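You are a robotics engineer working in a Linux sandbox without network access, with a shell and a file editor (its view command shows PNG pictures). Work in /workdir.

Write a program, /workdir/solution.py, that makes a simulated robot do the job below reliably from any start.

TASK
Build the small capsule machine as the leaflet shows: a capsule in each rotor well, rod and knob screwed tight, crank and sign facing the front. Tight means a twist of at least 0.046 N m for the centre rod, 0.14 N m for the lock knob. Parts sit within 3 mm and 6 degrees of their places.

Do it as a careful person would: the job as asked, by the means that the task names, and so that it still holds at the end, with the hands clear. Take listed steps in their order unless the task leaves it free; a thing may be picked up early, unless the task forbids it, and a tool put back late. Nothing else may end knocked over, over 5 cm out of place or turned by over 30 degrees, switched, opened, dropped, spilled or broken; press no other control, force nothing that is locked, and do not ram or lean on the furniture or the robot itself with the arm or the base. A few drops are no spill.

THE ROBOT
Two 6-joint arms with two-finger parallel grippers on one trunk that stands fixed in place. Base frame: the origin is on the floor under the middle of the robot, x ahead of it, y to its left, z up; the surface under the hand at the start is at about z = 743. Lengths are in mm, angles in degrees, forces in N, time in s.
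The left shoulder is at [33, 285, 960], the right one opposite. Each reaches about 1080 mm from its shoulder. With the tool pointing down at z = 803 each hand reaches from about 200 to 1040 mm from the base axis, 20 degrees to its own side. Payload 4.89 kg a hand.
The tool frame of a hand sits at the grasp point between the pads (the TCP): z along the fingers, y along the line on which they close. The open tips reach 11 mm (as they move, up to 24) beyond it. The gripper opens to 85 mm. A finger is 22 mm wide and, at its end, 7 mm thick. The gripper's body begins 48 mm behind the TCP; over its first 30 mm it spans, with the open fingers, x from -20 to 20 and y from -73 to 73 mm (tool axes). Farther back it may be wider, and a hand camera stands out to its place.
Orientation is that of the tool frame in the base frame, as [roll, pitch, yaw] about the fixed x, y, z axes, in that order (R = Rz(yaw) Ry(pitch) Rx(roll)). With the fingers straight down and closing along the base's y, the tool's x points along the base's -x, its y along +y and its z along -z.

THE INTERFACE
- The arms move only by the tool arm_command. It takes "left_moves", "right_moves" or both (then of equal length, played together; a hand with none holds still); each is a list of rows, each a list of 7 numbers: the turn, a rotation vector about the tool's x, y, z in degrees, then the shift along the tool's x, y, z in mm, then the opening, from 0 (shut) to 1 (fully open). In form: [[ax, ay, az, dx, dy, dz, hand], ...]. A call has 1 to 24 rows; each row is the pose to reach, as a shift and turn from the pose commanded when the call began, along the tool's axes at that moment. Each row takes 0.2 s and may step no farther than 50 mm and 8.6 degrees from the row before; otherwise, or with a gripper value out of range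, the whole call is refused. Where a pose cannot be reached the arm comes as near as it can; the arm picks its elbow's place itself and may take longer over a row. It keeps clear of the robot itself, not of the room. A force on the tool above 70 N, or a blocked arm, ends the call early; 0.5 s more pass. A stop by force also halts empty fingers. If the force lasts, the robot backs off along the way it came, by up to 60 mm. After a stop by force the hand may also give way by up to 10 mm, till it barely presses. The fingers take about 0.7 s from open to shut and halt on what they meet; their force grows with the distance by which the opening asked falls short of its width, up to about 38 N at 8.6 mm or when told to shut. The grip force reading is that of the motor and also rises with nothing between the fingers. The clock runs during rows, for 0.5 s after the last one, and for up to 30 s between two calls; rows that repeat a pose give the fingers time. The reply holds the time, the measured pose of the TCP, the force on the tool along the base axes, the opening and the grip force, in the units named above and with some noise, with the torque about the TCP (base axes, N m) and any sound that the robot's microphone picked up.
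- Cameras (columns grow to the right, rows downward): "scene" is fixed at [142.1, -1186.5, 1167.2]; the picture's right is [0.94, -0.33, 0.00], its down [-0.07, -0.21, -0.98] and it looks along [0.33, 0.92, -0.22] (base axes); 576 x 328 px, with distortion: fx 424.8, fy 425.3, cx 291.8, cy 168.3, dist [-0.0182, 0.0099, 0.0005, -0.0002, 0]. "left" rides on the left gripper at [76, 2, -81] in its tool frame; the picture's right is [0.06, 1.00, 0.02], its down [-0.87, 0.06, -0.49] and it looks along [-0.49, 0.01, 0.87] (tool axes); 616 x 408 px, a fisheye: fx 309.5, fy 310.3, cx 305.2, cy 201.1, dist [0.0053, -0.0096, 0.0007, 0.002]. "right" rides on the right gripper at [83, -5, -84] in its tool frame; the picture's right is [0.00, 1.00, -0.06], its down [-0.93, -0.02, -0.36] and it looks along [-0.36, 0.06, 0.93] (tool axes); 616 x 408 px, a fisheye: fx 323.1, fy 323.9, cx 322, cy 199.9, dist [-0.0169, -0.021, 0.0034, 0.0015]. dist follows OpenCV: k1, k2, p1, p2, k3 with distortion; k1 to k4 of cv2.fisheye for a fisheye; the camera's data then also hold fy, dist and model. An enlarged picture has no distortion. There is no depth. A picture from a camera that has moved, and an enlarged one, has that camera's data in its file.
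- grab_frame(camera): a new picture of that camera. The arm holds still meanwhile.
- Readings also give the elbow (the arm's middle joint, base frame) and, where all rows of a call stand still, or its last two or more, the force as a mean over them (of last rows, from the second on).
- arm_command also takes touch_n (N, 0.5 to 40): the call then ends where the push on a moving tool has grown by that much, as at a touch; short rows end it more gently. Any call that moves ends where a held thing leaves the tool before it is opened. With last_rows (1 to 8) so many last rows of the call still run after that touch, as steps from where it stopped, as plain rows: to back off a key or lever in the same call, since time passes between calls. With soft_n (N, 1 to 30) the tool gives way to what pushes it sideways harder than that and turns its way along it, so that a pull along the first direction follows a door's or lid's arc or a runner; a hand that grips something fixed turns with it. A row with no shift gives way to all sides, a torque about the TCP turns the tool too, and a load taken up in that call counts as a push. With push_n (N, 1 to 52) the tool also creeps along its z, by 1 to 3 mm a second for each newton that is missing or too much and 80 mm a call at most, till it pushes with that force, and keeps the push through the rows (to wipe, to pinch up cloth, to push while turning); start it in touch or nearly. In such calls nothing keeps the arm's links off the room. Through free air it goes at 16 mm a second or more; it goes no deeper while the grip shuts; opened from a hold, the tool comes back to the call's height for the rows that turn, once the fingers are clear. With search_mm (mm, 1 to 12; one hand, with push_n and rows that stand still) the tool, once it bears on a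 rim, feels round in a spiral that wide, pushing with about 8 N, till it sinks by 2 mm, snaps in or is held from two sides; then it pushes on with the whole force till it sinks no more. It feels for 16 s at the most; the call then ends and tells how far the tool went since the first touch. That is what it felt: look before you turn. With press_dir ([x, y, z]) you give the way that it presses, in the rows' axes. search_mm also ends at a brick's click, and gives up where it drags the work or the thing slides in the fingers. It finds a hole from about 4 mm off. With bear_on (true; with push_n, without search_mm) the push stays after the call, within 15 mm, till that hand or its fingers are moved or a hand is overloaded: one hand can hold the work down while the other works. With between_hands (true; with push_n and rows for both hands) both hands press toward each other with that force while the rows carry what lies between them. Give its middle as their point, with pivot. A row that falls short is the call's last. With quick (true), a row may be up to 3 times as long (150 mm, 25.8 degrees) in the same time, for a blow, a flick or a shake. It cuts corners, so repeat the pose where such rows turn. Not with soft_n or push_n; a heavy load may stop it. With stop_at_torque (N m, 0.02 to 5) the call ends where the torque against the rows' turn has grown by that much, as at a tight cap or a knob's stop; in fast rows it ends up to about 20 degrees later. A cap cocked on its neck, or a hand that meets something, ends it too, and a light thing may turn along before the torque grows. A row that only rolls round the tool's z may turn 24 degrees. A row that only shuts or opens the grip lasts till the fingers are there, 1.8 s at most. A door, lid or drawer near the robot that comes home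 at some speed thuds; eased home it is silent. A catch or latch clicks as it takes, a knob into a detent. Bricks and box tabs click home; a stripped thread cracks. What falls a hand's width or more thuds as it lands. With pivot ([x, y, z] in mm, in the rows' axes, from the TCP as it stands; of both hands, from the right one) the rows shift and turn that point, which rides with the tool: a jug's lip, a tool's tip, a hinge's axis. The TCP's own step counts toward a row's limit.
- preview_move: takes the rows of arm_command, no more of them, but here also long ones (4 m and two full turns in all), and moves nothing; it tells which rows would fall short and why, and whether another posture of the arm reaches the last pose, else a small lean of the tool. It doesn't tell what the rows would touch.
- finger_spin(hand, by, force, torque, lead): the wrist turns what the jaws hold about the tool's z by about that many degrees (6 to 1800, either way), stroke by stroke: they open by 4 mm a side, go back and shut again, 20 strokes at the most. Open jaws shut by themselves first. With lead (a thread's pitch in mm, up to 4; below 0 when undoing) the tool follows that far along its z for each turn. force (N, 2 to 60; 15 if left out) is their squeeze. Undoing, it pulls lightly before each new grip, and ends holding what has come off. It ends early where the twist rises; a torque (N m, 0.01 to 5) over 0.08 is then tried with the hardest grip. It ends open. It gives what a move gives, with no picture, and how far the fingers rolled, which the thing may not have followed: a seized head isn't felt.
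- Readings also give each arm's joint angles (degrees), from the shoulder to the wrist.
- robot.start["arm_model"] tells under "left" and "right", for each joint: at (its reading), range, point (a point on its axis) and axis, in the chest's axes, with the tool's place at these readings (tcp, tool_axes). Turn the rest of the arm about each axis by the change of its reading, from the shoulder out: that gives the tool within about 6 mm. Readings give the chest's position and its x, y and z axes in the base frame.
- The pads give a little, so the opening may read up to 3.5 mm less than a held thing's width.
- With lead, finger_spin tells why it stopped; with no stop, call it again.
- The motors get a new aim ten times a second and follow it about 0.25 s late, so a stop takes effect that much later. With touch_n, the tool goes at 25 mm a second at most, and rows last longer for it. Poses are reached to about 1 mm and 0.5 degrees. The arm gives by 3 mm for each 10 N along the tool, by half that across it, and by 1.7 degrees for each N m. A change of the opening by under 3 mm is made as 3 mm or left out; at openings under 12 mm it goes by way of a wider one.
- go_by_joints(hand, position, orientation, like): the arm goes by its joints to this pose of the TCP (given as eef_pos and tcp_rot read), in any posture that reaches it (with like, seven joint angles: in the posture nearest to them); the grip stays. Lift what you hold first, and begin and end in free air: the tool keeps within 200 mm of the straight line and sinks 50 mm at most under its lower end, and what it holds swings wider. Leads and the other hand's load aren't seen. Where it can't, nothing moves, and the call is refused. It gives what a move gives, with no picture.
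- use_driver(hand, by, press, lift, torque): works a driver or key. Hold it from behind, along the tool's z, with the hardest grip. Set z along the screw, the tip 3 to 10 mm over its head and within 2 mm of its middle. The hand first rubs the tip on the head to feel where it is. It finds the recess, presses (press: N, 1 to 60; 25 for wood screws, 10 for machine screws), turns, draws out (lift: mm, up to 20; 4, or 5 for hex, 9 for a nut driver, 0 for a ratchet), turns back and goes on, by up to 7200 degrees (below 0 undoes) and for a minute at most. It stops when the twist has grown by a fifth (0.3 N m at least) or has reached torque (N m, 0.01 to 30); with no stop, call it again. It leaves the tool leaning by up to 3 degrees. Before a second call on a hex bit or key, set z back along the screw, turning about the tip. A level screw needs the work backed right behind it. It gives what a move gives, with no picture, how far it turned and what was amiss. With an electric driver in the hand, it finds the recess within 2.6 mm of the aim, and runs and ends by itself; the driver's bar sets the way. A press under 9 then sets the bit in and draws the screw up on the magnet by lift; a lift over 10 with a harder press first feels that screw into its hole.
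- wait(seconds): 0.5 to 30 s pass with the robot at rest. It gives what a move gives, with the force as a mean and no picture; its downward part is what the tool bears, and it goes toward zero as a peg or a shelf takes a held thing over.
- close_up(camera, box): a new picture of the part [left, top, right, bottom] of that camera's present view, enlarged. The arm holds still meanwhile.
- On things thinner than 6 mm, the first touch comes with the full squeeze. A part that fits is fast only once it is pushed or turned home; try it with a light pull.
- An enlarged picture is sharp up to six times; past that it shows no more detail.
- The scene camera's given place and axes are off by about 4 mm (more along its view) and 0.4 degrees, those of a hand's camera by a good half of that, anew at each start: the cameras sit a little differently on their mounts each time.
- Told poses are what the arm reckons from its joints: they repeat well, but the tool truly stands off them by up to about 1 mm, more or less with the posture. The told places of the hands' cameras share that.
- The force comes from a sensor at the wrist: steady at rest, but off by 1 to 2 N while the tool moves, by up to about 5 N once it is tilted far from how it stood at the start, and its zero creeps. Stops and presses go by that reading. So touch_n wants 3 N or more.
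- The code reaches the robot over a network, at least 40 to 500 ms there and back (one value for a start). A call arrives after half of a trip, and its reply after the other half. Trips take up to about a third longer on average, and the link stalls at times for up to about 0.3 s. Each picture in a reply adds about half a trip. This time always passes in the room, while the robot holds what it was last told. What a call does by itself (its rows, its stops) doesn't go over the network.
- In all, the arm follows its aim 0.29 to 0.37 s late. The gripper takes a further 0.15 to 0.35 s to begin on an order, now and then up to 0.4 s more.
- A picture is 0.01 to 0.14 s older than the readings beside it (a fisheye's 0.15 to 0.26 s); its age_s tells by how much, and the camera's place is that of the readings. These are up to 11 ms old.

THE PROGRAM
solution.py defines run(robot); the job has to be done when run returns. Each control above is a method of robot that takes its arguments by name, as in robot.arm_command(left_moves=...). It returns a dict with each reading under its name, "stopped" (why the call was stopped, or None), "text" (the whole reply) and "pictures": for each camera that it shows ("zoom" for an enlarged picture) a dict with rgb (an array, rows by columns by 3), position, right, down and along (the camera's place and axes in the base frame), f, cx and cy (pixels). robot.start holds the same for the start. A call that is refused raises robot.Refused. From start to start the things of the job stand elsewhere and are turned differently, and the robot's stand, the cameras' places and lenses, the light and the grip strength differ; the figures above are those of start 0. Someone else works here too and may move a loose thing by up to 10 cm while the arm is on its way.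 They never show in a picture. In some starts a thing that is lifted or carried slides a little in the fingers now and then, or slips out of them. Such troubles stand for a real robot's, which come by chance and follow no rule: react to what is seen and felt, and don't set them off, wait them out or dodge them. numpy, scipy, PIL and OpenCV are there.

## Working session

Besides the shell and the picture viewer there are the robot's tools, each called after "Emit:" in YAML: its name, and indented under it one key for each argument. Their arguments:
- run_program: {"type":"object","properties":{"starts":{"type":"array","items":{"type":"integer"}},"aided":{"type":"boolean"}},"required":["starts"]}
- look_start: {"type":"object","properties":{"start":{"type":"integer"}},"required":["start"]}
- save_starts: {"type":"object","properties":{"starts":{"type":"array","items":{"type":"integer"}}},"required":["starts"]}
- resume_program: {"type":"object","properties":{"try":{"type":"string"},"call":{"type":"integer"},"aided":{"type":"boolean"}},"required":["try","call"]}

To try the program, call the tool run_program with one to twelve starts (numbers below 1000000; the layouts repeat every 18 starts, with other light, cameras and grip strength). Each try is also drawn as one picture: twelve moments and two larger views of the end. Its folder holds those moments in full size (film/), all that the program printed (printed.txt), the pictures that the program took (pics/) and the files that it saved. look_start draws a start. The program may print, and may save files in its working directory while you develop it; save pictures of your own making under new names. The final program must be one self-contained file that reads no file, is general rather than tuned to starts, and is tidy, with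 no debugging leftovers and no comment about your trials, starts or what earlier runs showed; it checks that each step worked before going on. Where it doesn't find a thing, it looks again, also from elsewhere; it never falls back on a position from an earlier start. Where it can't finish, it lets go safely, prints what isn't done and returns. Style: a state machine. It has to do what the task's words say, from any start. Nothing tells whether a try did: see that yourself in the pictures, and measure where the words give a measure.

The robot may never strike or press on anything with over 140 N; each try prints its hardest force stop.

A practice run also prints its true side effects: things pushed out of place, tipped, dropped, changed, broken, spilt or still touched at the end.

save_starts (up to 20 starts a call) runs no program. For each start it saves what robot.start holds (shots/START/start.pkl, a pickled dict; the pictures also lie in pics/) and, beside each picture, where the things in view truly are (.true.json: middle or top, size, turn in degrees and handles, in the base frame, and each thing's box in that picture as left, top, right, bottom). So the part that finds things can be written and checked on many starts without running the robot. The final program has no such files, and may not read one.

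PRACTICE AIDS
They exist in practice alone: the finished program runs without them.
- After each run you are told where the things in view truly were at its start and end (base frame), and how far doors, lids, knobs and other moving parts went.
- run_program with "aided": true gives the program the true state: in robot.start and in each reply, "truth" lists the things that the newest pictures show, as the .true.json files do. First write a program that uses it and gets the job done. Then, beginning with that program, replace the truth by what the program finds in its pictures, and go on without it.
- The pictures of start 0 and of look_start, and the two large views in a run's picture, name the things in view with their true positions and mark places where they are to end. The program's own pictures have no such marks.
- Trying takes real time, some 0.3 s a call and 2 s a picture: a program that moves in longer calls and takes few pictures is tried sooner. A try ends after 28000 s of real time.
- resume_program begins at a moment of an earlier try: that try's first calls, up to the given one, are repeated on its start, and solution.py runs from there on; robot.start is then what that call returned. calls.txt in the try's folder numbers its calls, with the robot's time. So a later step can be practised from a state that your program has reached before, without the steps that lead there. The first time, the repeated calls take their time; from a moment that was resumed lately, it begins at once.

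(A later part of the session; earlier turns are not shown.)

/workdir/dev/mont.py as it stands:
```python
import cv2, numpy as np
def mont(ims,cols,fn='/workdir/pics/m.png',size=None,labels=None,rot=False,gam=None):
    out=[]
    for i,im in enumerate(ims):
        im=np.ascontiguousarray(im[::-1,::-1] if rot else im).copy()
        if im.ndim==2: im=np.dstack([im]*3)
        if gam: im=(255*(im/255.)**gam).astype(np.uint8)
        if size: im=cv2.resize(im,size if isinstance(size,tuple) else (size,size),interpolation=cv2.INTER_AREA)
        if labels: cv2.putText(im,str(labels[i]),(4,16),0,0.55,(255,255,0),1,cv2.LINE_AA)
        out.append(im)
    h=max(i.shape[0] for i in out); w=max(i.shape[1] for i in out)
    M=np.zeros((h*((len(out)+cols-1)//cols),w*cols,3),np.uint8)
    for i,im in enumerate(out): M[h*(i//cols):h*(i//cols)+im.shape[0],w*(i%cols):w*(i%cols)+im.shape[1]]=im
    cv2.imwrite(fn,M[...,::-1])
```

```bash
cd /workdir; grep -v -E " -- (CHOOSE|PLAN|GRIP|CARRY|ALIGN|RELEASE|CHECK|INSERT)" runs/008_start12/log.txt | head -62 | cut -c1-230; cat > dev/ov.py <<'E'
import sys,glob,cv2
from mont import mont
d=glob.glob(f'/workdir/runs/{sys.argv[1]}_*')[0]
fs=sorted(f for p in sys.argv[2:] for f in glob.glob(f'{d}/o*{p}*.jpg'))
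ims=[];lab=[]
for f in fs:
    im=cv2.imread(f)[...,::-1]
    for i in range(im.shape[1]//616): ims.append(im[:,616*i:616*i+616]); lab.append(f.split('/')[-1][1:-4])
n=len(ims); cols=2 if n<=2 else 3 if n<=6 else 4 if n<=12 else 6
mont(ims,cols,size=616 if n<=2 else 500 if n<=6 else 400 if n<=12 else 300,labels=lab)
E
cd dev; python3 ov.py 008 plate scoop work_rotor
```

```text
  0     0s    0r -- SURVEY plate
 10    11s   10r -- CALIBRATE plate
 30    54s   37r calib 0.843 0.981 [581.28 23.30 735.14] ([-0.30 -3.05 -2.50 -0.20 0.17 0.29] [1.42 -2.96 3.65 -0.17 -0.10 -0.18])
 30    54s   37r plan right 8 0.000 17.9 [0.00 0.00 19.63]
 30    54s   37r -- APPROACH plate
 36    72s   47r hover 0.607 0.702 [0.22 0.87 0.21 -0.00 0.28 0.21]
 39    79s   51r grip 7.9 7.9 [0.19 0.23 -0.22 -0.20 -0.12 -0.09] [1.10 0.20 0.00]
 44    91s   63r fit_work {housing:0.770 plate:0.620} housing [0.04 -0.54 -0.39 -0.00 0.00 -0.01] part [-0.13 -0.26 -1.65 -0.10 -0.26 0.88] obs [-0.03 0.20 -1.80 -0.12 0.11 0.04]
 47    94s   67r fit_work {housing:0.700 plate:0.540} housing [-0.08 0.26 0.36 -0.00 0.00 -0.02] part [-0.20 0.56 0.10 0.11 0.11 -0.70] obs [-1.40 1.03 -0.61 -0.11 -0.47 -0.22]
 48    99s   71r insert 0.470 [0.40 -0.13 0.47 0.02 -0.15 0.27] [0.00 0.00 -0.20]
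 52   103s   75r fit_work {housing:0.710 plate:0.660} housing [0.14 -0.19 0.21 -0.00 0.00 -0.15] part [-0.82 -0.53 0.17 -0.18 -0.09 0.29] obs [-0.12 0.61 -0.91 -0.11 0.11 -0.21]
 52   103s   75r SEATED plate [-0.81 -0.35 -0.05 -0.18 -0.09 0.44]
 52   103s   75r plan right 56 2.0 73.0 [0.00 -9.85 1.28]
 52   103s   75r -- APPROACH scoop
 55   112s   80r hover 0.612 0.912 [0.14 -0.20 0.37 -0.00 -0.00 0.22]
 58   119s   84r grip 55.2 55.0 [-0.24 -0.64 -0.08 0.01 0.20 0.02] [-0.10 -0.30 -0.10]
 62   125s   90r fit_work {housing:0.690 plate:0.510 scoop:0.790} housing [-0.13 -0.10 -0.45 0.00 -0.00 0.41] part [-0.10 -1.12 -0.24 -0.45 0.00 0.18] obs [-0.80 0.98 -1.12 0.03 -0.07 -0.03]
 65   128s   94r fit_work {housing:0.730 plate:0.510 scoop:0.760} housing [0.45 0.66 -0.40 -0.00 0.00 0.10] part [0.10 -0.20 0.36 -0.62 -0.11 0.08] obs [0.72 -1.28 -1.65 -0.03 -0.10 -0.05]
 66   134s   98r insert -0.421 [-0.21 -0.42 0.09 -0.27 0.17 -0.21] [-0.40 -0.30 -0.80]
 68   138s  100r -- PUSH_HOME scoop
 70   145s  104r    > arm_command (stopped in row 15 (right hand): touch)
 70   145s  104r push [2.97 -0.29 -0.81 0.02 0.14 0.04] -3.1
 73   147s  107r fit_work {housing:0.620 plate:0.440 scoop:0.910} housing [0.25 0.06 0.14 0.00 -0.00 -0.09] part [-0.01 0.52 0.56 -1.61 -0.12 -0.01] obs [-1.16 0.16 -0.75 0.24 -0.04 0.04]
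 73   147s  107r SEATED scoop [0.18 0.58 0.41 -1.61 -0.12 0.09]
 73   147s  107r plan left 26 0.000 43.5 [0.00 0.00 0.00]
 73   147s  107r -- APPROACH rotor
 76   155s  112r hover 0.613 0.964 [0.21 -0.37 0.01 -0.00 -0.00 0.26]
 79   163s  116r grip 25.6 25.5 [-0.44 -0.19 -0.87 -0.10 0.10 -0.04] [0.60 0.00 0.40]
 83   169s  123r fit_work {housing:0.880 plate:0.410 scoop:0.680 rotor:0.930} housing [-0.32 1.12 0.01 0.00 -0.00 -0.06] part [-0.08 -0.05 0.07 -0.18 -0.13 -0.08] obs [0.07 -0.56 -1.87 -0.27 -0.01 -0.01]
 86   172s  127r fit_work {housing:0.870 plate:0.430 scoop:0.740 rotor:0.950} housing [-0.04 -0.19 -0.07 0.00 -0.00 0.02] part [-0.12 0.20 -0.19 0.11 0.04 0.02] obs [-0.23 -0.71 -1.85 -0.24 -0.02 -0.04]
 87   177s  130r insert 1.227 [-0.10 0.26 1.23 -0.08 0.01 0.21] [0.90 0.90 -0.40]
 91   180s  135r fit_work {housing:0.860 plate:0.390 scoop:0.620 rotor:0.960} housing [0.15 0.31 0.18 0.00 -0.00 -0.00] part [0.14 -0.10 0.13 -0.03 -0.04 0.16] obs [0.11 -0.92 -1.71 -0.25 -0.05 -0.00]
 91   180s  135r SEATED rotor [-0.17 0.05 -0.05 -0.03 -0.04 0.17]
 91   180s  135r plan left 12 0.000 29.8 [0.00 0.00 4.91]
 91   180s  135r -- APPROACH rod
 94   186s  139r hover 0.433 0.812 [-0.51 0.67 -0.20 -0.00 -0.00 -5.62]
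 97   194s  143r grip 11.5 11.8 [-0.62 0.13 0.37 -0.00 -0.10 -0.02] [-0.40 1.10 -1.00]
101   199s  149r fit_work {housing:0.860 plate:0.500 scoop:0.300 rotor:0.970 rod:0.660} housing [0.02 -0.00 0.17 -0.00 -0.00 -0.03] part [0.10 -1.20 -1.10 -0.09 0.10 0.00] obs [0.27 -0.58 -1.81 -0.17 0.12 -0.02]
104   202s  153r fit_work {housing:0.860 plate:0.470 scoop:0.350 rotor:0.970 rod:0.640} housing [0.11 0.09 -0.08 -0.00 -0.00 -0.00] part [-0.19 0.21 -0.20 0.16 -0.02 0.00] obs [0.33 -0.73 -1.90 -0.17 0.13 -0.02]
105   205s  156r insert -0.661 [0.04 0.63 -0.66 0.07 -0.02 -0.08] [-1.50 2.40 -1.80]
105   205s  156r -- SCREW rod
106   271s  225r    > finger_spin (fingers rolled: 1040.0 strokes: 7)
107   343s  301r    > finger_spin (fingers rolled: 786.0 strokes: 7 stopped: the twist at the wrist rose to the torque asked for)
111   347s  305r fit_work {housing:0.160 plate:0.220 scoop:0.190 rotor:0.360 rod:0.780} housing [-0.45 0.60 0.31 0.00 0.00 0.45] part [0.58 -0.21 -0.34 -0.22 0.07 -0.03] obs [1.16 0.09 0.05 -0.20 -0.17 -0.02]
111   347s  305r SEATED rod [-0.11 0.09 -0.66 -0.22 0.07 -0.48]
111   347s  306r plan left 28 0.000 45.5 [0.00 0.00 3.93]
111   347s  306r -- APPROACH capsule
114   356s  311r hover 0.637 0.958 [-0.37 -0.64 -0.40 -0.00 0.00 8.00]
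117   363s  315r grip 27.1 27.5 [0.32 -0.32 -0.40 0.20 -0.00 -0.30] [-0.10 0.10 -0.40]
121   369s  322r fit_work {housing:0.140 plate:0.180 scoop:0.200 rotor:0.590 rod:0.810 capsule:0.600} housing [-0.23 -0.37 -0.17 0.00 -0.00 0.63] part [0.14 -0.98 -1.39 -0.00 0.00 0.00] obs [-0.05 -0.75 -1.14 -0.23 0.04 0.01]
124   373s  326r fit_work {housing:0.160 plate:0.240 scoop:0.190 rotor:0.580 rod:0.600 capsule:0.600} housing [0.13 -0.28 0.01 0.00 -0.00 0.94] part [-0.15 0.77 0.87 -0.00 -0.00 0.00] obs [-0.25 -0.83 -1.18 -0.22 0.05 -0.01]
125   377s  329r    > arm_command (stopped in row 8 (left hand): touch)
125   377s  329r insert 6.2 [-0.56 -0.05 6.21 0.18 -0.28 0.02] [0.00 0.20 -0.20]
126   394s  354r    > arm_command (the left tool went since the first touch: [-0.2, -0.6, -0.4])
126   394s  354r search 5.5 [-0.92 -0.18 5.51 -0.21 -0.17 0.63] [1.40 7.80 9.50]
129   396s  358r fit_work {housing:0.160 plate:0.220 scoop:0.220 rotor:0.590 rod:0.680 capsule:0.620} housing [-0.03 -0.09 0.05 -0.00 -0.00 0.53] part [0.70 0.45 0.95 -0.01 -0.00 0.00] obs [-0.07 -0.43 -1.12 -0.17 0.03 0.01]
132   400s  362r fit_work {housing:0.150 plate:0.250 scoop:0.230 rotor:0.630 rod:0.650 capsule:0.690} housing [0.27 -0.12 -0.19 -0.00 -0.00 0.14] part [-0.35 0.18 -0.02 -0.00 0.00 -0.00] obs [-0.35 -0.86 -1.26 -0.19 0.04 -0.05]
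133   404s  364r    > arm_command (stopped in row 8 (left hand): touch)
133   404s  364r insert 7.0 [-0.69 -0.30 6.98 -0.11 0.21 0.16] [0.80 -0.20 -0.30]
134   422s  390r    > arm_command (the left tool went since the first touch: [0.3, 0.5, -0.6])
134   422s  390r search 6.4 [0.00 -0.91 6.38 -0.82 -0.12 0.46] [3.50 5.60 7.90]
137   423s  394r fit_work {housing:0.160 plate:0.240 scoop:0.210 rotor:0.600 rod:0.660 capsule:0.650} housing [0.37 0.08 0.17 -0.00 -0.00 0.49] part [-0.29 -0.35 -0.27 -0.01 0.01 -0.00] obs [0.33 -0.62 -1.41 -0.17 0.03 -0.08]
```

View /workdir/pics/m.png

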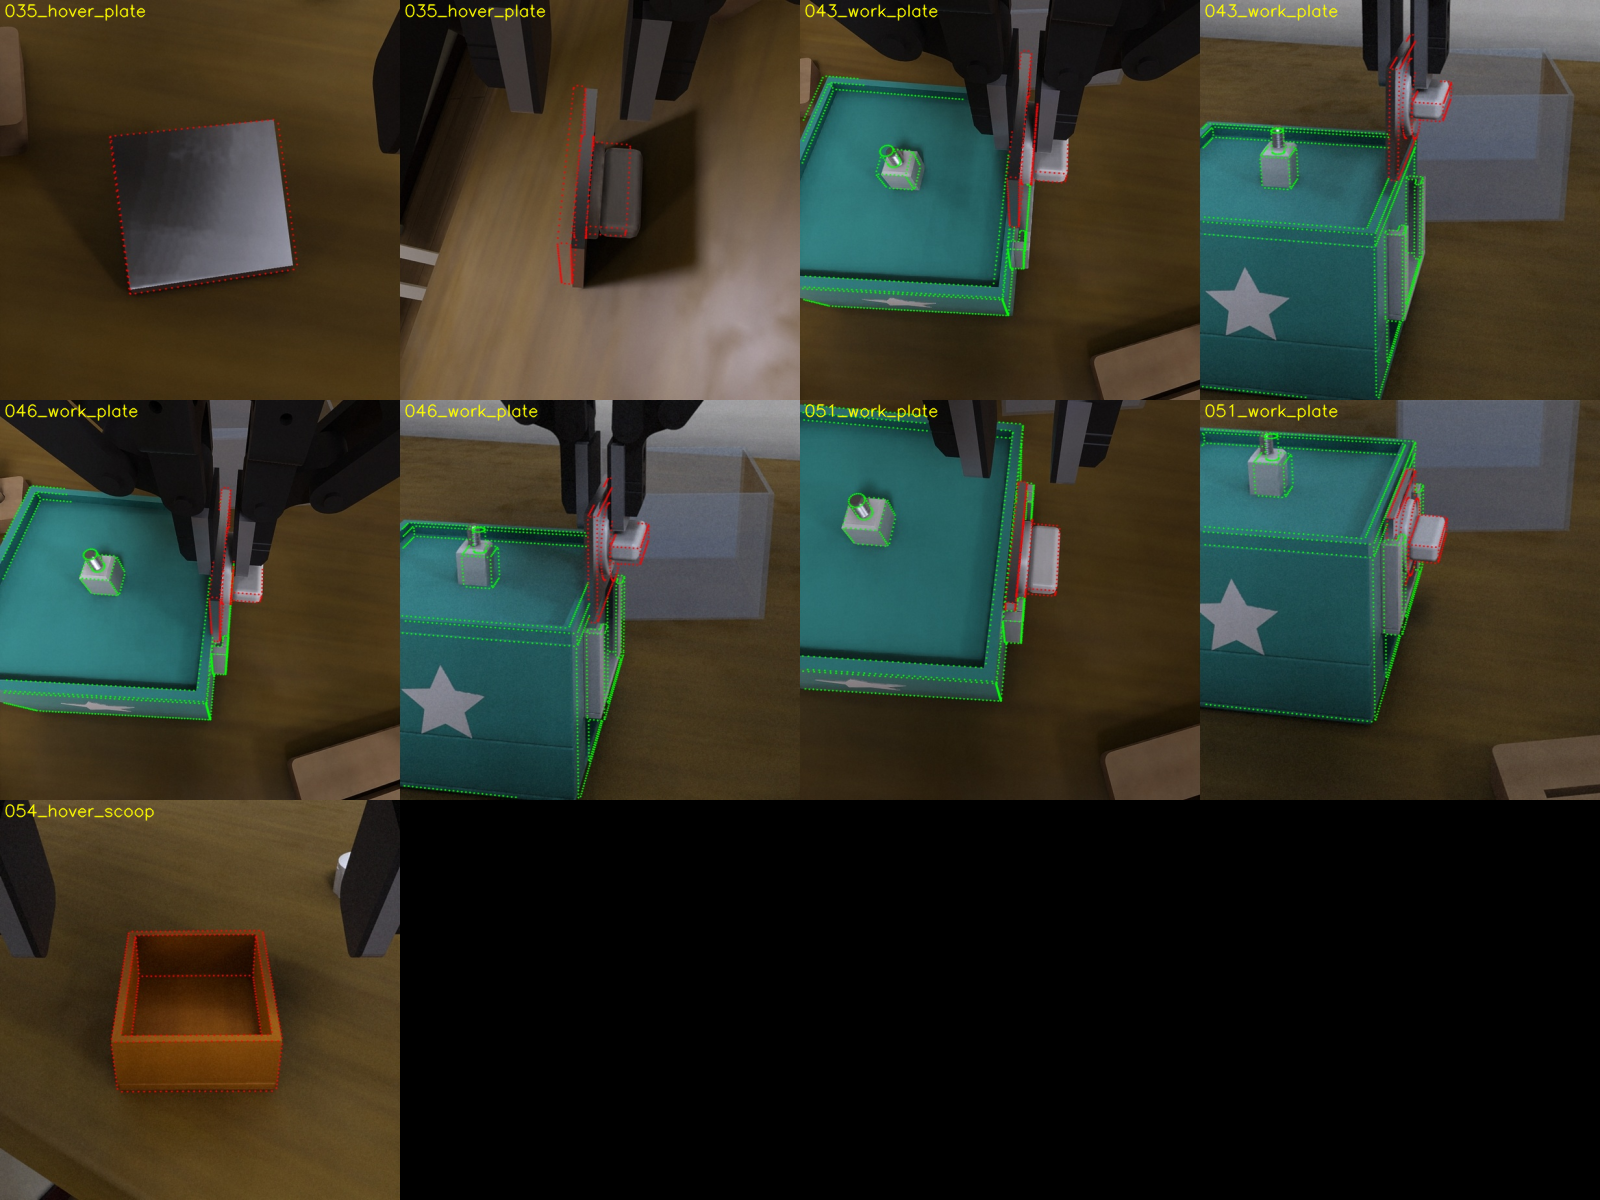

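```bash
cd /workdir && ls && wc -l src/*.py && cat build.py && cat src/a_geom.py src/b_parts.py
```

```text
build.py
dev
pics
runs
shots
solution.py
src
start0
  302 src/a_geom.py
  101 src/b_parts.py
  205 src/c_arm.py
  235 src/d_vision.py
  173 src/f_room.py
  337 src/g_job.py
   75 src/z_dev.py
 1428 total
"""build.py [final | only=a,b]: joins src/ into solution.py (and dev/sol.py for offline tests)."""
import glob,sys
fs=sorted(glob.glob('/workdir/src/[a-y]_*.py')); src=''.join(open(f).read() for f in fs)
only=[a[5:].split(',') for a in sys.argv if a.startswith('only=')]
dev=src+f'\nONLY = {only[0] if only else None}\n'+open('/workdir/src/z_dev.py').read()
open('/workdir/dev/sol.py','w').write(dev)
if 'final' in sys.argv: out=''.join(l for l in src.splitlines(True) if not l.rstrip().endswith('#D'))
else: out=dev
if 'offline' not in sys.argv: open('/workdir/solution.py','w').write(out)
compile(out,'solution.py','exec')
import enum
import functools
import itertools
from dataclasses import dataclass, field, replace

import cv2
import numpy as np
from scipy.spatial.transform import Rotation

HANDS = ("left", "right")
X, Y, Z = np.eye(3)


# ---------------------------------------------------------------- poses (4 x 4, mm, degrees)

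def pose(position=(0, 0, 0), axes=None):
    result = np.eye(4)
    result[:3, 3] = position
    if axes is not None:
        result[:3, :3] = axes
    return result


def shift(x=0.0, y=0.0, z=0.0):
    return pose((x, y, z))


def turn(axis, angle):
    return pose(axes=cv2.Rodrigues(np.radians(angle) * np.asarray(axis, float))[0])


def twist(six):
    """The pose of a shift (first three numbers) and a rotation vector (last three)."""
    return pose(six[:3]) @ turn(six[3:6], 1.0)


def rotation_vector(frame):
    return Rotation.from_matrix(frame[:3, :3]).as_rotvec(degrees=True)


def inverse(frame):
    axes = frame[:3, :3].T
    return pose(-axes @ frame[:3, 3], axes)


def carry(frame, points):
    return np.asarray(points, float) @ frame[:3, :3].T + frame[:3, 3]


def length(vectors):
    return np.linalg.norm(vectors, axis=-1)


def unit(vectors):
    return vectors / np.maximum(length(vectors), 1e-9)[..., None]


def heading(vector):
    return float(np.degrees(np.arctan2(vector[1], vector[0])))


def wrap(angle):
    return (angle + 180.0) % 360.0 - 180.0


def apart(a, b):
    """The distance and the angle between two poses."""
    step = inverse(a) @ b
    return float(length(step[:3, 3])), float(length(rotation_vector(step)))


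def blend(a, b, share):
    step = inverse(a) @ b
    return a @ twist(share * np.r_[step[:3, 3], rotation_vector(step)])


# ---------------------------------------------------------------- solids

EDGE_STEP = 2.0


def line_samples(a, b):
    count = max(2, int(length(b - a) / EDGE_STEP + 0.37))
    share = (np.arange(count)[:, None] + 0.75) / (count + 0.5)
    return a + share * (b - a), np.tile(unit(b - a), (count, 1))


def ring(count, first=X, second=Y):
    angles = np.linspace(0, 2 * np.pi, count, endpoint=False)
    return np.outer(np.cos(angles), first) + np.outer(np.sin(angles), second)


def slab_span(origin, direction, low, high):
    direction = np.where(np.abs(direction) < 1e-9, 1e-9, direction)
    a, b = (low - origin) / direction, (high - origin) / direction
    return np.minimum(a, b), np.maximum(a, b)


def round_span(origin, direction, radius):
    a = np.maximum((direction ** 2).sum(-1), 1e-12)
    b = (origin * direction).sum(-1)
    gap = b * b - a * ((origin ** 2).sum(-1) - radius ** 2)
    root = np.sqrt(np.maximum(gap, 0))
    return np.where(gap > 0, (-b - root) / a, np.inf), np.where(gap > 0, (-b + root) / a, -np.inf)


class Solid:
    """A convex solid with convex holes. Its creases are rows of point, tangent and a face normal."""

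    holes = ()

    def minus(self, *holes):
        self.holes = holes
        return self

    def creases(self):
        return np.zeros((0, 9))

    def outline(self, eye):
        return np.zeros((0, 6))


class Block(Solid):
    def __init__(self, xs, ys, zs):
        spans = [sorted(s) if np.ndim(s) else (-s / 2, s / 2) for s in (xs, ys, zs)]
        self.low, self.high = np.array(spans, float).T

    def distance(self, points):
        out = np.maximum(self.low - points, points - self.high)
        return length(np.maximum(out, 0)) + np.minimum(out.max(-1), 0)

    def span(self, origin, direction, grow):
        near, far = slab_span(origin, direction, self.low - grow, self.high + grow)
        return near.max(-1), far.min(-1)

    def skin(self, step):
        ticks = [np.linspace(a, b, 2 + int((b - a) / step)) for a, b in zip(self.low, self.high)]
        points = np.stack(np.meshgrid(*ticks), -1).reshape(-1, 3)
        return points[self.distance(points) > -0.01]

    def creases(self):
        rows = []
        for axis, u, v in itertools.product(range(3), (self.low, self.high), (self.low, self.high)):
            i, j = (axis + 1) % 3, (axis + 2) % 3
            a, b = self.low.copy(), self.high.copy()
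            a[i] = b[i] = u[i]
            a[j] = b[j] = v[j]
            points, tangents = line_samples(a, b)
            rows.append(np.c_[points, tangents, np.tile(np.eye(3)[i], (len(points), 1))])
        return np.vstack(rows)


class Disc(Solid):
    def __init__(self, diameter, ends, at=(0, 0, 0), axis=2):
        self.radius, self.ends = diameter / 2, sorted(ends)
        self.at, self.axis = np.array(at, float), np.eye(3)[axis]
        self.across = 1 - self.axis
        self.low = self.at + self.axis * self.ends[0] - self.across * self.radius
        self.high = self.at + self.axis * self.ends[1] + self.across * self.radius

    def distance(self, points):
        along = points @ self.axis
        out = np.stack([length((points - self.at) * self.across) - self.radius,
                        np.maximum(self.ends[0] - along, along - self.ends[1])], -1)
        return length(np.maximum(out, 0)) + np.minimum(out.max(-1), 0)

    def span(self, origin, direction, grow):
        a = round_span((origin - self.at) * self.across, direction * self.across, self.radius + grow)
        b = slab_span(origin @ self.axis, direction @ self.axis, self.ends[0] - grow, self.ends[1] + grow)
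        return np.maximum(a[0], b[0]), np.minimum(a[1], b[1])

    def spokes(self, count):
        return ring(int(count), np.roll(self.axis, 1), np.roll(self.axis, 2))

    def skin(self, step):
        rings = [(self.radius, h) for h in np.linspace(*self.ends, 2 + int(np.ptp(self.ends) / step))]
        rings += itertools.product(np.arange(step / 2, self.radius, step), self.ends)
        return np.vstack([self.at + self.axis * h + r * self.spokes(4 + 6 * r / step) for r, h in rings])

    def creases(self):
        out = self.spokes(max(24, 2 * np.pi * self.radius / EDGE_STEP))
        return np.vstack([np.c_[self.at + self.axis * end + self.radius * out, np.cross(self.axis, out), out]
                          for end in self.ends])

    def outline(self, eye):
        toward = (eye - self.at) * self.across
        ratio = self.radius / max(length(toward), 1e-6)
        if ratio > 0.9 or self.ends[1] - self.ends[0] < 5:
            return np.zeros((0, 6))
        side = np.cross(self.axis, unit(toward)) * np.sqrt(1 - ratio ** 2)
        feet = [self.at + self.radius * (unit(toward) * ratio + sign * side) for sign in (-1, 1)]
        return np.vstack([np.hstack(line_samples(*(foot + self.axis * end for end in self.ends))) for foot in feet])


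class Ball(Solid):
    def __init__(self, diameter, at):
        self.radius, self.at = diameter / 2, np.array(at, float)
        self.low, self.high = self.at - self.radius, self.at + self.radius

    def distance(self, points):
        return length(points - self.at) - self.radius

    def span(self, origin, direction, grow):
        return round_span(origin - self.at, direction, self.radius + grow)

    def skin(self, step):
        return self.at + self.radius * unit(Block(*[1.5 * self.radius] * 3).skin(step))

    def outline(self, eye):
        toward, ratio = unit(eye - self.at), min(0.9, self.radius / length(eye - self.at))
        side = unit(np.cross(toward, (1.0, 0.3, 0.01)))
        out = ring(48, side, np.cross(toward, side))
        return np.c_[self.at + self.radius * (toward * ratio + out * np.sqrt(1 - ratio ** 2)), np.cross(toward, out)]


class Shape:
    """A union of solids; it tells which of its edges a camera sees."""

    def __init__(self, *solids, clear=False):
        self.solids, self.clear = solids, clear
        self.low = np.min([s.low for s in solids], 0)
        self.high = np.max([s.high for s in solids], 0)
        self.middle = (self.low + self.high) / 2
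        self.radius = length(self.high - self.low) / 2

    def skin(self):
        step = 6.0 if self.radius < 200 else 15.0
        points = np.vstack([piece.skin(step) for s in self.solids for piece in (s, *s.holes)])
        near = [self.distance(points + offset) < 0 for offset in itertools.product((-0.3, 0.3), repeat=3)]
        return points[np.any(near, 0) & ~np.all(near, 0)]

    def creases(self):
        rows = np.vstack([piece.creases() for s in self.solids for piece in (s, *s.holes)])
        points, first, second = rows[:, :3], rows[:, 6:], np.cross(rows[:, 3:6], rows[:, 6:])
        filled = sum(self.distance(points + a * first + b * second) < 0 for a in (-0.2, 0.2) for b in (-0.2, 0.2))
        return rows[filled % 2 == 1, :6]

    def distance(self, points):
        return np.min([np.max([s.distance(points)] + [-h.distance(points) for h in s.holes], 0)
                       for s in self.solids], 0)

    def hides(self, points, eye):
        direction, reach = unit(eye - points), length(eye - points)
        hidden = np.zeros(len(points), bool)
        for solid in () if self.clear else self.solids:
            near, far = solid.span(points, direction, -0.1)
            near, far = np.maximum(near, 0), np.minimum(far, reach)
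            met = far > near
            for hole in solid.holes if met.any() else ():
                a, b = hole.span(points, direction, 0.1)
                met &= (a > near) | (b < far)
            hidden |= met
        return hidden

    def all_edges(self, eye):
        return np.vstack([self.creases] + [s.outline(eye) for s in self.solids])

    def edges(self, eye):
        rows = self.all_edges(eye)
        return rows[~self.hides(rows[:, :3], eye)]


@dataclass(eq=False)
class Body:
    """A shape at a pose and a size in the base frame."""

    shape: Shape
    pose: np.ndarray
    scale: float = 1.0
    name: str = ""

    def moved(self, new_pose):
        return replace(self, pose=new_pose)

    def world(self, points):
        return carry(self.pose, np.asarray(points) * self.scale)

    def local(self, points):
        return carry(inverse(self.pose), points) / self.scale

    @property
    def middle(self):
        return self.world(self.shape.middle)

    @property
    def radius(self):
        return self.shape.radius * self.scale

    @property
    def skin(self):
        return self.world(self.shape.skin)

    def distance(self, points, limit=60.0):
        """The least distance to any of the points, up to the limit."""
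        points = self.local(points)
        points = points[((points > self.shape.low - limit) & (points < self.shape.high + limit)).all(1)]
        return min(limit, self.shape.distance(points).min() * self.scale) if len(points) else limit

    def hides(self, points, eye):
        return self.shape.hides(self.local(points), self.local(eye))


# ---------------------------------------------------------------- the kit
# Sizes are nominal: the kit's common scale is measured. In every part's frame z is up and -y is the front.

@dataclass(frozen=True, eq=False)
class Grasp:
    """The pose of the finger tips in a part's frame, the width between the pads and a cost."""

    tips: np.ndarray
    width: float
    cost: float


def pinches(centre, closing, width, depth, leans, turns=(0,), cost=0.0):
    """Grasps about one pinch point, leaning about the closing line and repeated round the part's z."""
    grasps = []
    for lean, sign, angle in itertools.product(leans, (1, -1), turns):
        along, across = turn(closing, lean)[:3, :3] @ -Z, sign * closing
        tips = pose(np.array(centre) + along * depth, np.c_[np.cross(across, along), across, along])
        grasps.append(Grasp(turn(Z, angle) @ tips, width, cost + abs(lean) / 10))
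    return grasps


ROUND = range(0, 180, 30)
SQUARE = (0, 90, 180, 270)
DECK = 85.0
WELLS = 31.0 * ring(4)


def bored(diameter, ends, bore):
    return Disc(diameter, ends).minus(Disc(bore, ends))


SHAPES = {
    "housing": Shape(
        Block(116, 116, (DECK, 91)).minus(Block(107.1, 107.1, (DECK, 91))),
        Block(115, 115, (3, DECK)).minus(Block(58.4, (-57.5, -6), (6, 33))),
        Block(14, 14, (DECK, 101.2)), Disc(5.8, (101.2, 112)), Block(66, (-65.6, -57.5), (33, 36)),
        *[Block((28.8 * side, 33 * side), (-65.6, -57.5), (36, 78.5)) for side in (-1, 1)],
        *[Block((23 * side, 28.8 * side), (-65.6, -62.8), (36, 78.5)) for side in (-1, 1)]),
    "plate": Shape(Block(56, (-4, 0), (1.5, 52)), Disc(36, (-8, -4), (0, 0, 30), axis=1),
                   Block(32, (-21.5, -8), (26, 34))),
    "scoop": Shape(Block(56, 68, (0, 24)).minus(Block(50, 62, (3, 24)))),
    "rotor": Shape(Disc(98, (0, 12)).minus(Block(14.6, 14.6, (0, 12)), *[Disc(29.8, (0, 12), at) for at in WELLS]),
                   Disc(26, (12, 30)).minus(Block(14.6, 14.6, (12, 30)))),
    "rod": Shape(Disc(12, (0, 80.7)), Disc(6, (80.7, 92.7))),
    "capsule": Shape(Ball(28, (0, 0, 14))),
    "guard": Shape(bored(47.7, (0, 4), 13), bored(21.9, (4, 20), 13)),
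    "hopper": Shape(Block(106.1, 106.1, (0, 85.2)).minus(Block(100.1, 100.1, (0, 85.2))), clear=True),
    "cover": Shape(Block(112.2, 112.2, (6, 10)).minus(Disc(13, (6, 10))), bored(26, (10, 22), 13),
                   Block(99, 99, (0, 6)).minus(Block(93, 93, (0, 6))),
                   Block(68.2, (36.5, 47.5), (10, 20)).minus(Block(60.8, (40.1, 43.9), (10, 20)))),
    "knob": Shape(Disc(29, (0, 18.5))),
    "sign": Shape(Block(60, 3.1, (0, 50))),
    "sign holder": Shape(Block(170, 60, (0, 16)).minus(Block((9, 71), 4.5, (4, 16)), Block((-71, -9), 4.5, (4, 16)))),
    "capsule holder": Shape(Block(205, 50, (0, 16))),
    "leaflet": Shape(Block(430, 4, (0, 305))),
}

GRASPS = {
    "housing": pinches((0, 0, 95), X, 14, 6, (0,), (0, 90)),
    "plate": pinches((0, -4, 43), Y, 8, 6, (0,)) + pinches((0, -2, 44), X, 56, 7, (0, -15, -30), cost=2),
    "scoop": pinches((0, -25, 16), X, 56, 6, (20, 30), (0, 180)),
    "rotor": pinches((0, 0, 23), X, 26, 8, (0,), ROUND),
    "rod": pinches((0, 0, 64), X, 12, 12, (0,), ROUND),
    "capsule": pinches((0, 0, 14), X, 28, 4.5, (0,), range(0, 180, 15)),
    "guard": pinches((0, 0, 15), X, 22, 6, (0,), ROUND),
    "hopper": pinches((0, 51.55, 73), Y, 3, 13, (0,), SQUARE),
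    "cover": pinches((0, 0, 17), X, 26, 5, (0,), ROUND),
    "knob": pinches((0, 0, 11), X, 29.5, 7, (0,), ROUND),
    "sign": pinches((0, 0, 42), Y, 3, 9, (0,)),
}


@dataclass(frozen=True)
class Step:
    """One part of the leaflet: its seat on the part under it, and its way there (offsets from the seat)."""

    part: str
    base: str
    seats: tuple
    turns: tuple
    way: tuple
    spare: float = 0.0  # how far short of the way's end the fingers may let go
    torque: float = 0.0  # the twist with which it is screwed tight, N m


ANY_TURN = tuple(range(0, 360, 15))
STEPS = (
    Step("plate", "housing", ((0, -58.3, 36),), (0,), ((0, -1.5, 65), (0, -1.5, 47), (0, 0, 44), (0, 0, 20)), spare=8),
    Step("scoop", "housing", ((0, -40.5, 6),), (0, 180), ((0, -66, 1.3), (0, -56, 1.3), (0, -8, 1.3)), spare=10),
    Step("rotor", "housing", ((0, 0, DECK),), SQUARE, ((0, 0, 38), (0, 0, 22), (0, 0, 0))),
    Step("rod", "housing", ((0, 0, 103),), ANY_TURN, ((0, 0, 22), (0, 0, 15), (0, 0, 5)), torque=0.075),
    *[Step("capsule", "rotor", tuple(WELLS), ANY_TURN, ((0, 0, 40), (0, 0, 20), (0, 0, 4)), spare=2)] * 4,
    Step("guard", "rod", ((0, 0, 12),), ANY_TURN, ((0, 0, 92), (0, 0, 85), (0, 0, 3)), spare=6),
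    Step("hopper", "housing", ((0, 0, DECK),), SQUARE, ((0, 0, 125), (0, 0, 16), (0, 0, 9), (0, 0, 0))),
    Step("cover", "hopper", ((0, 0, 79.2),), (0,), ((0, 0, 42), (0, 0, 30), (0, 0, 0))),
    Step("knob", "rod", ((0, 0, 83.2),), ANY_TURN, ((0, 0, 21), (0, 0, 14), (0, 0, 5)), torque=0.2),
    Step("sign", "cover", ((0, 42, 10),), (0,), ((0, 0, 22), (0, 0, 13), (0, 0, 0))),
)
```

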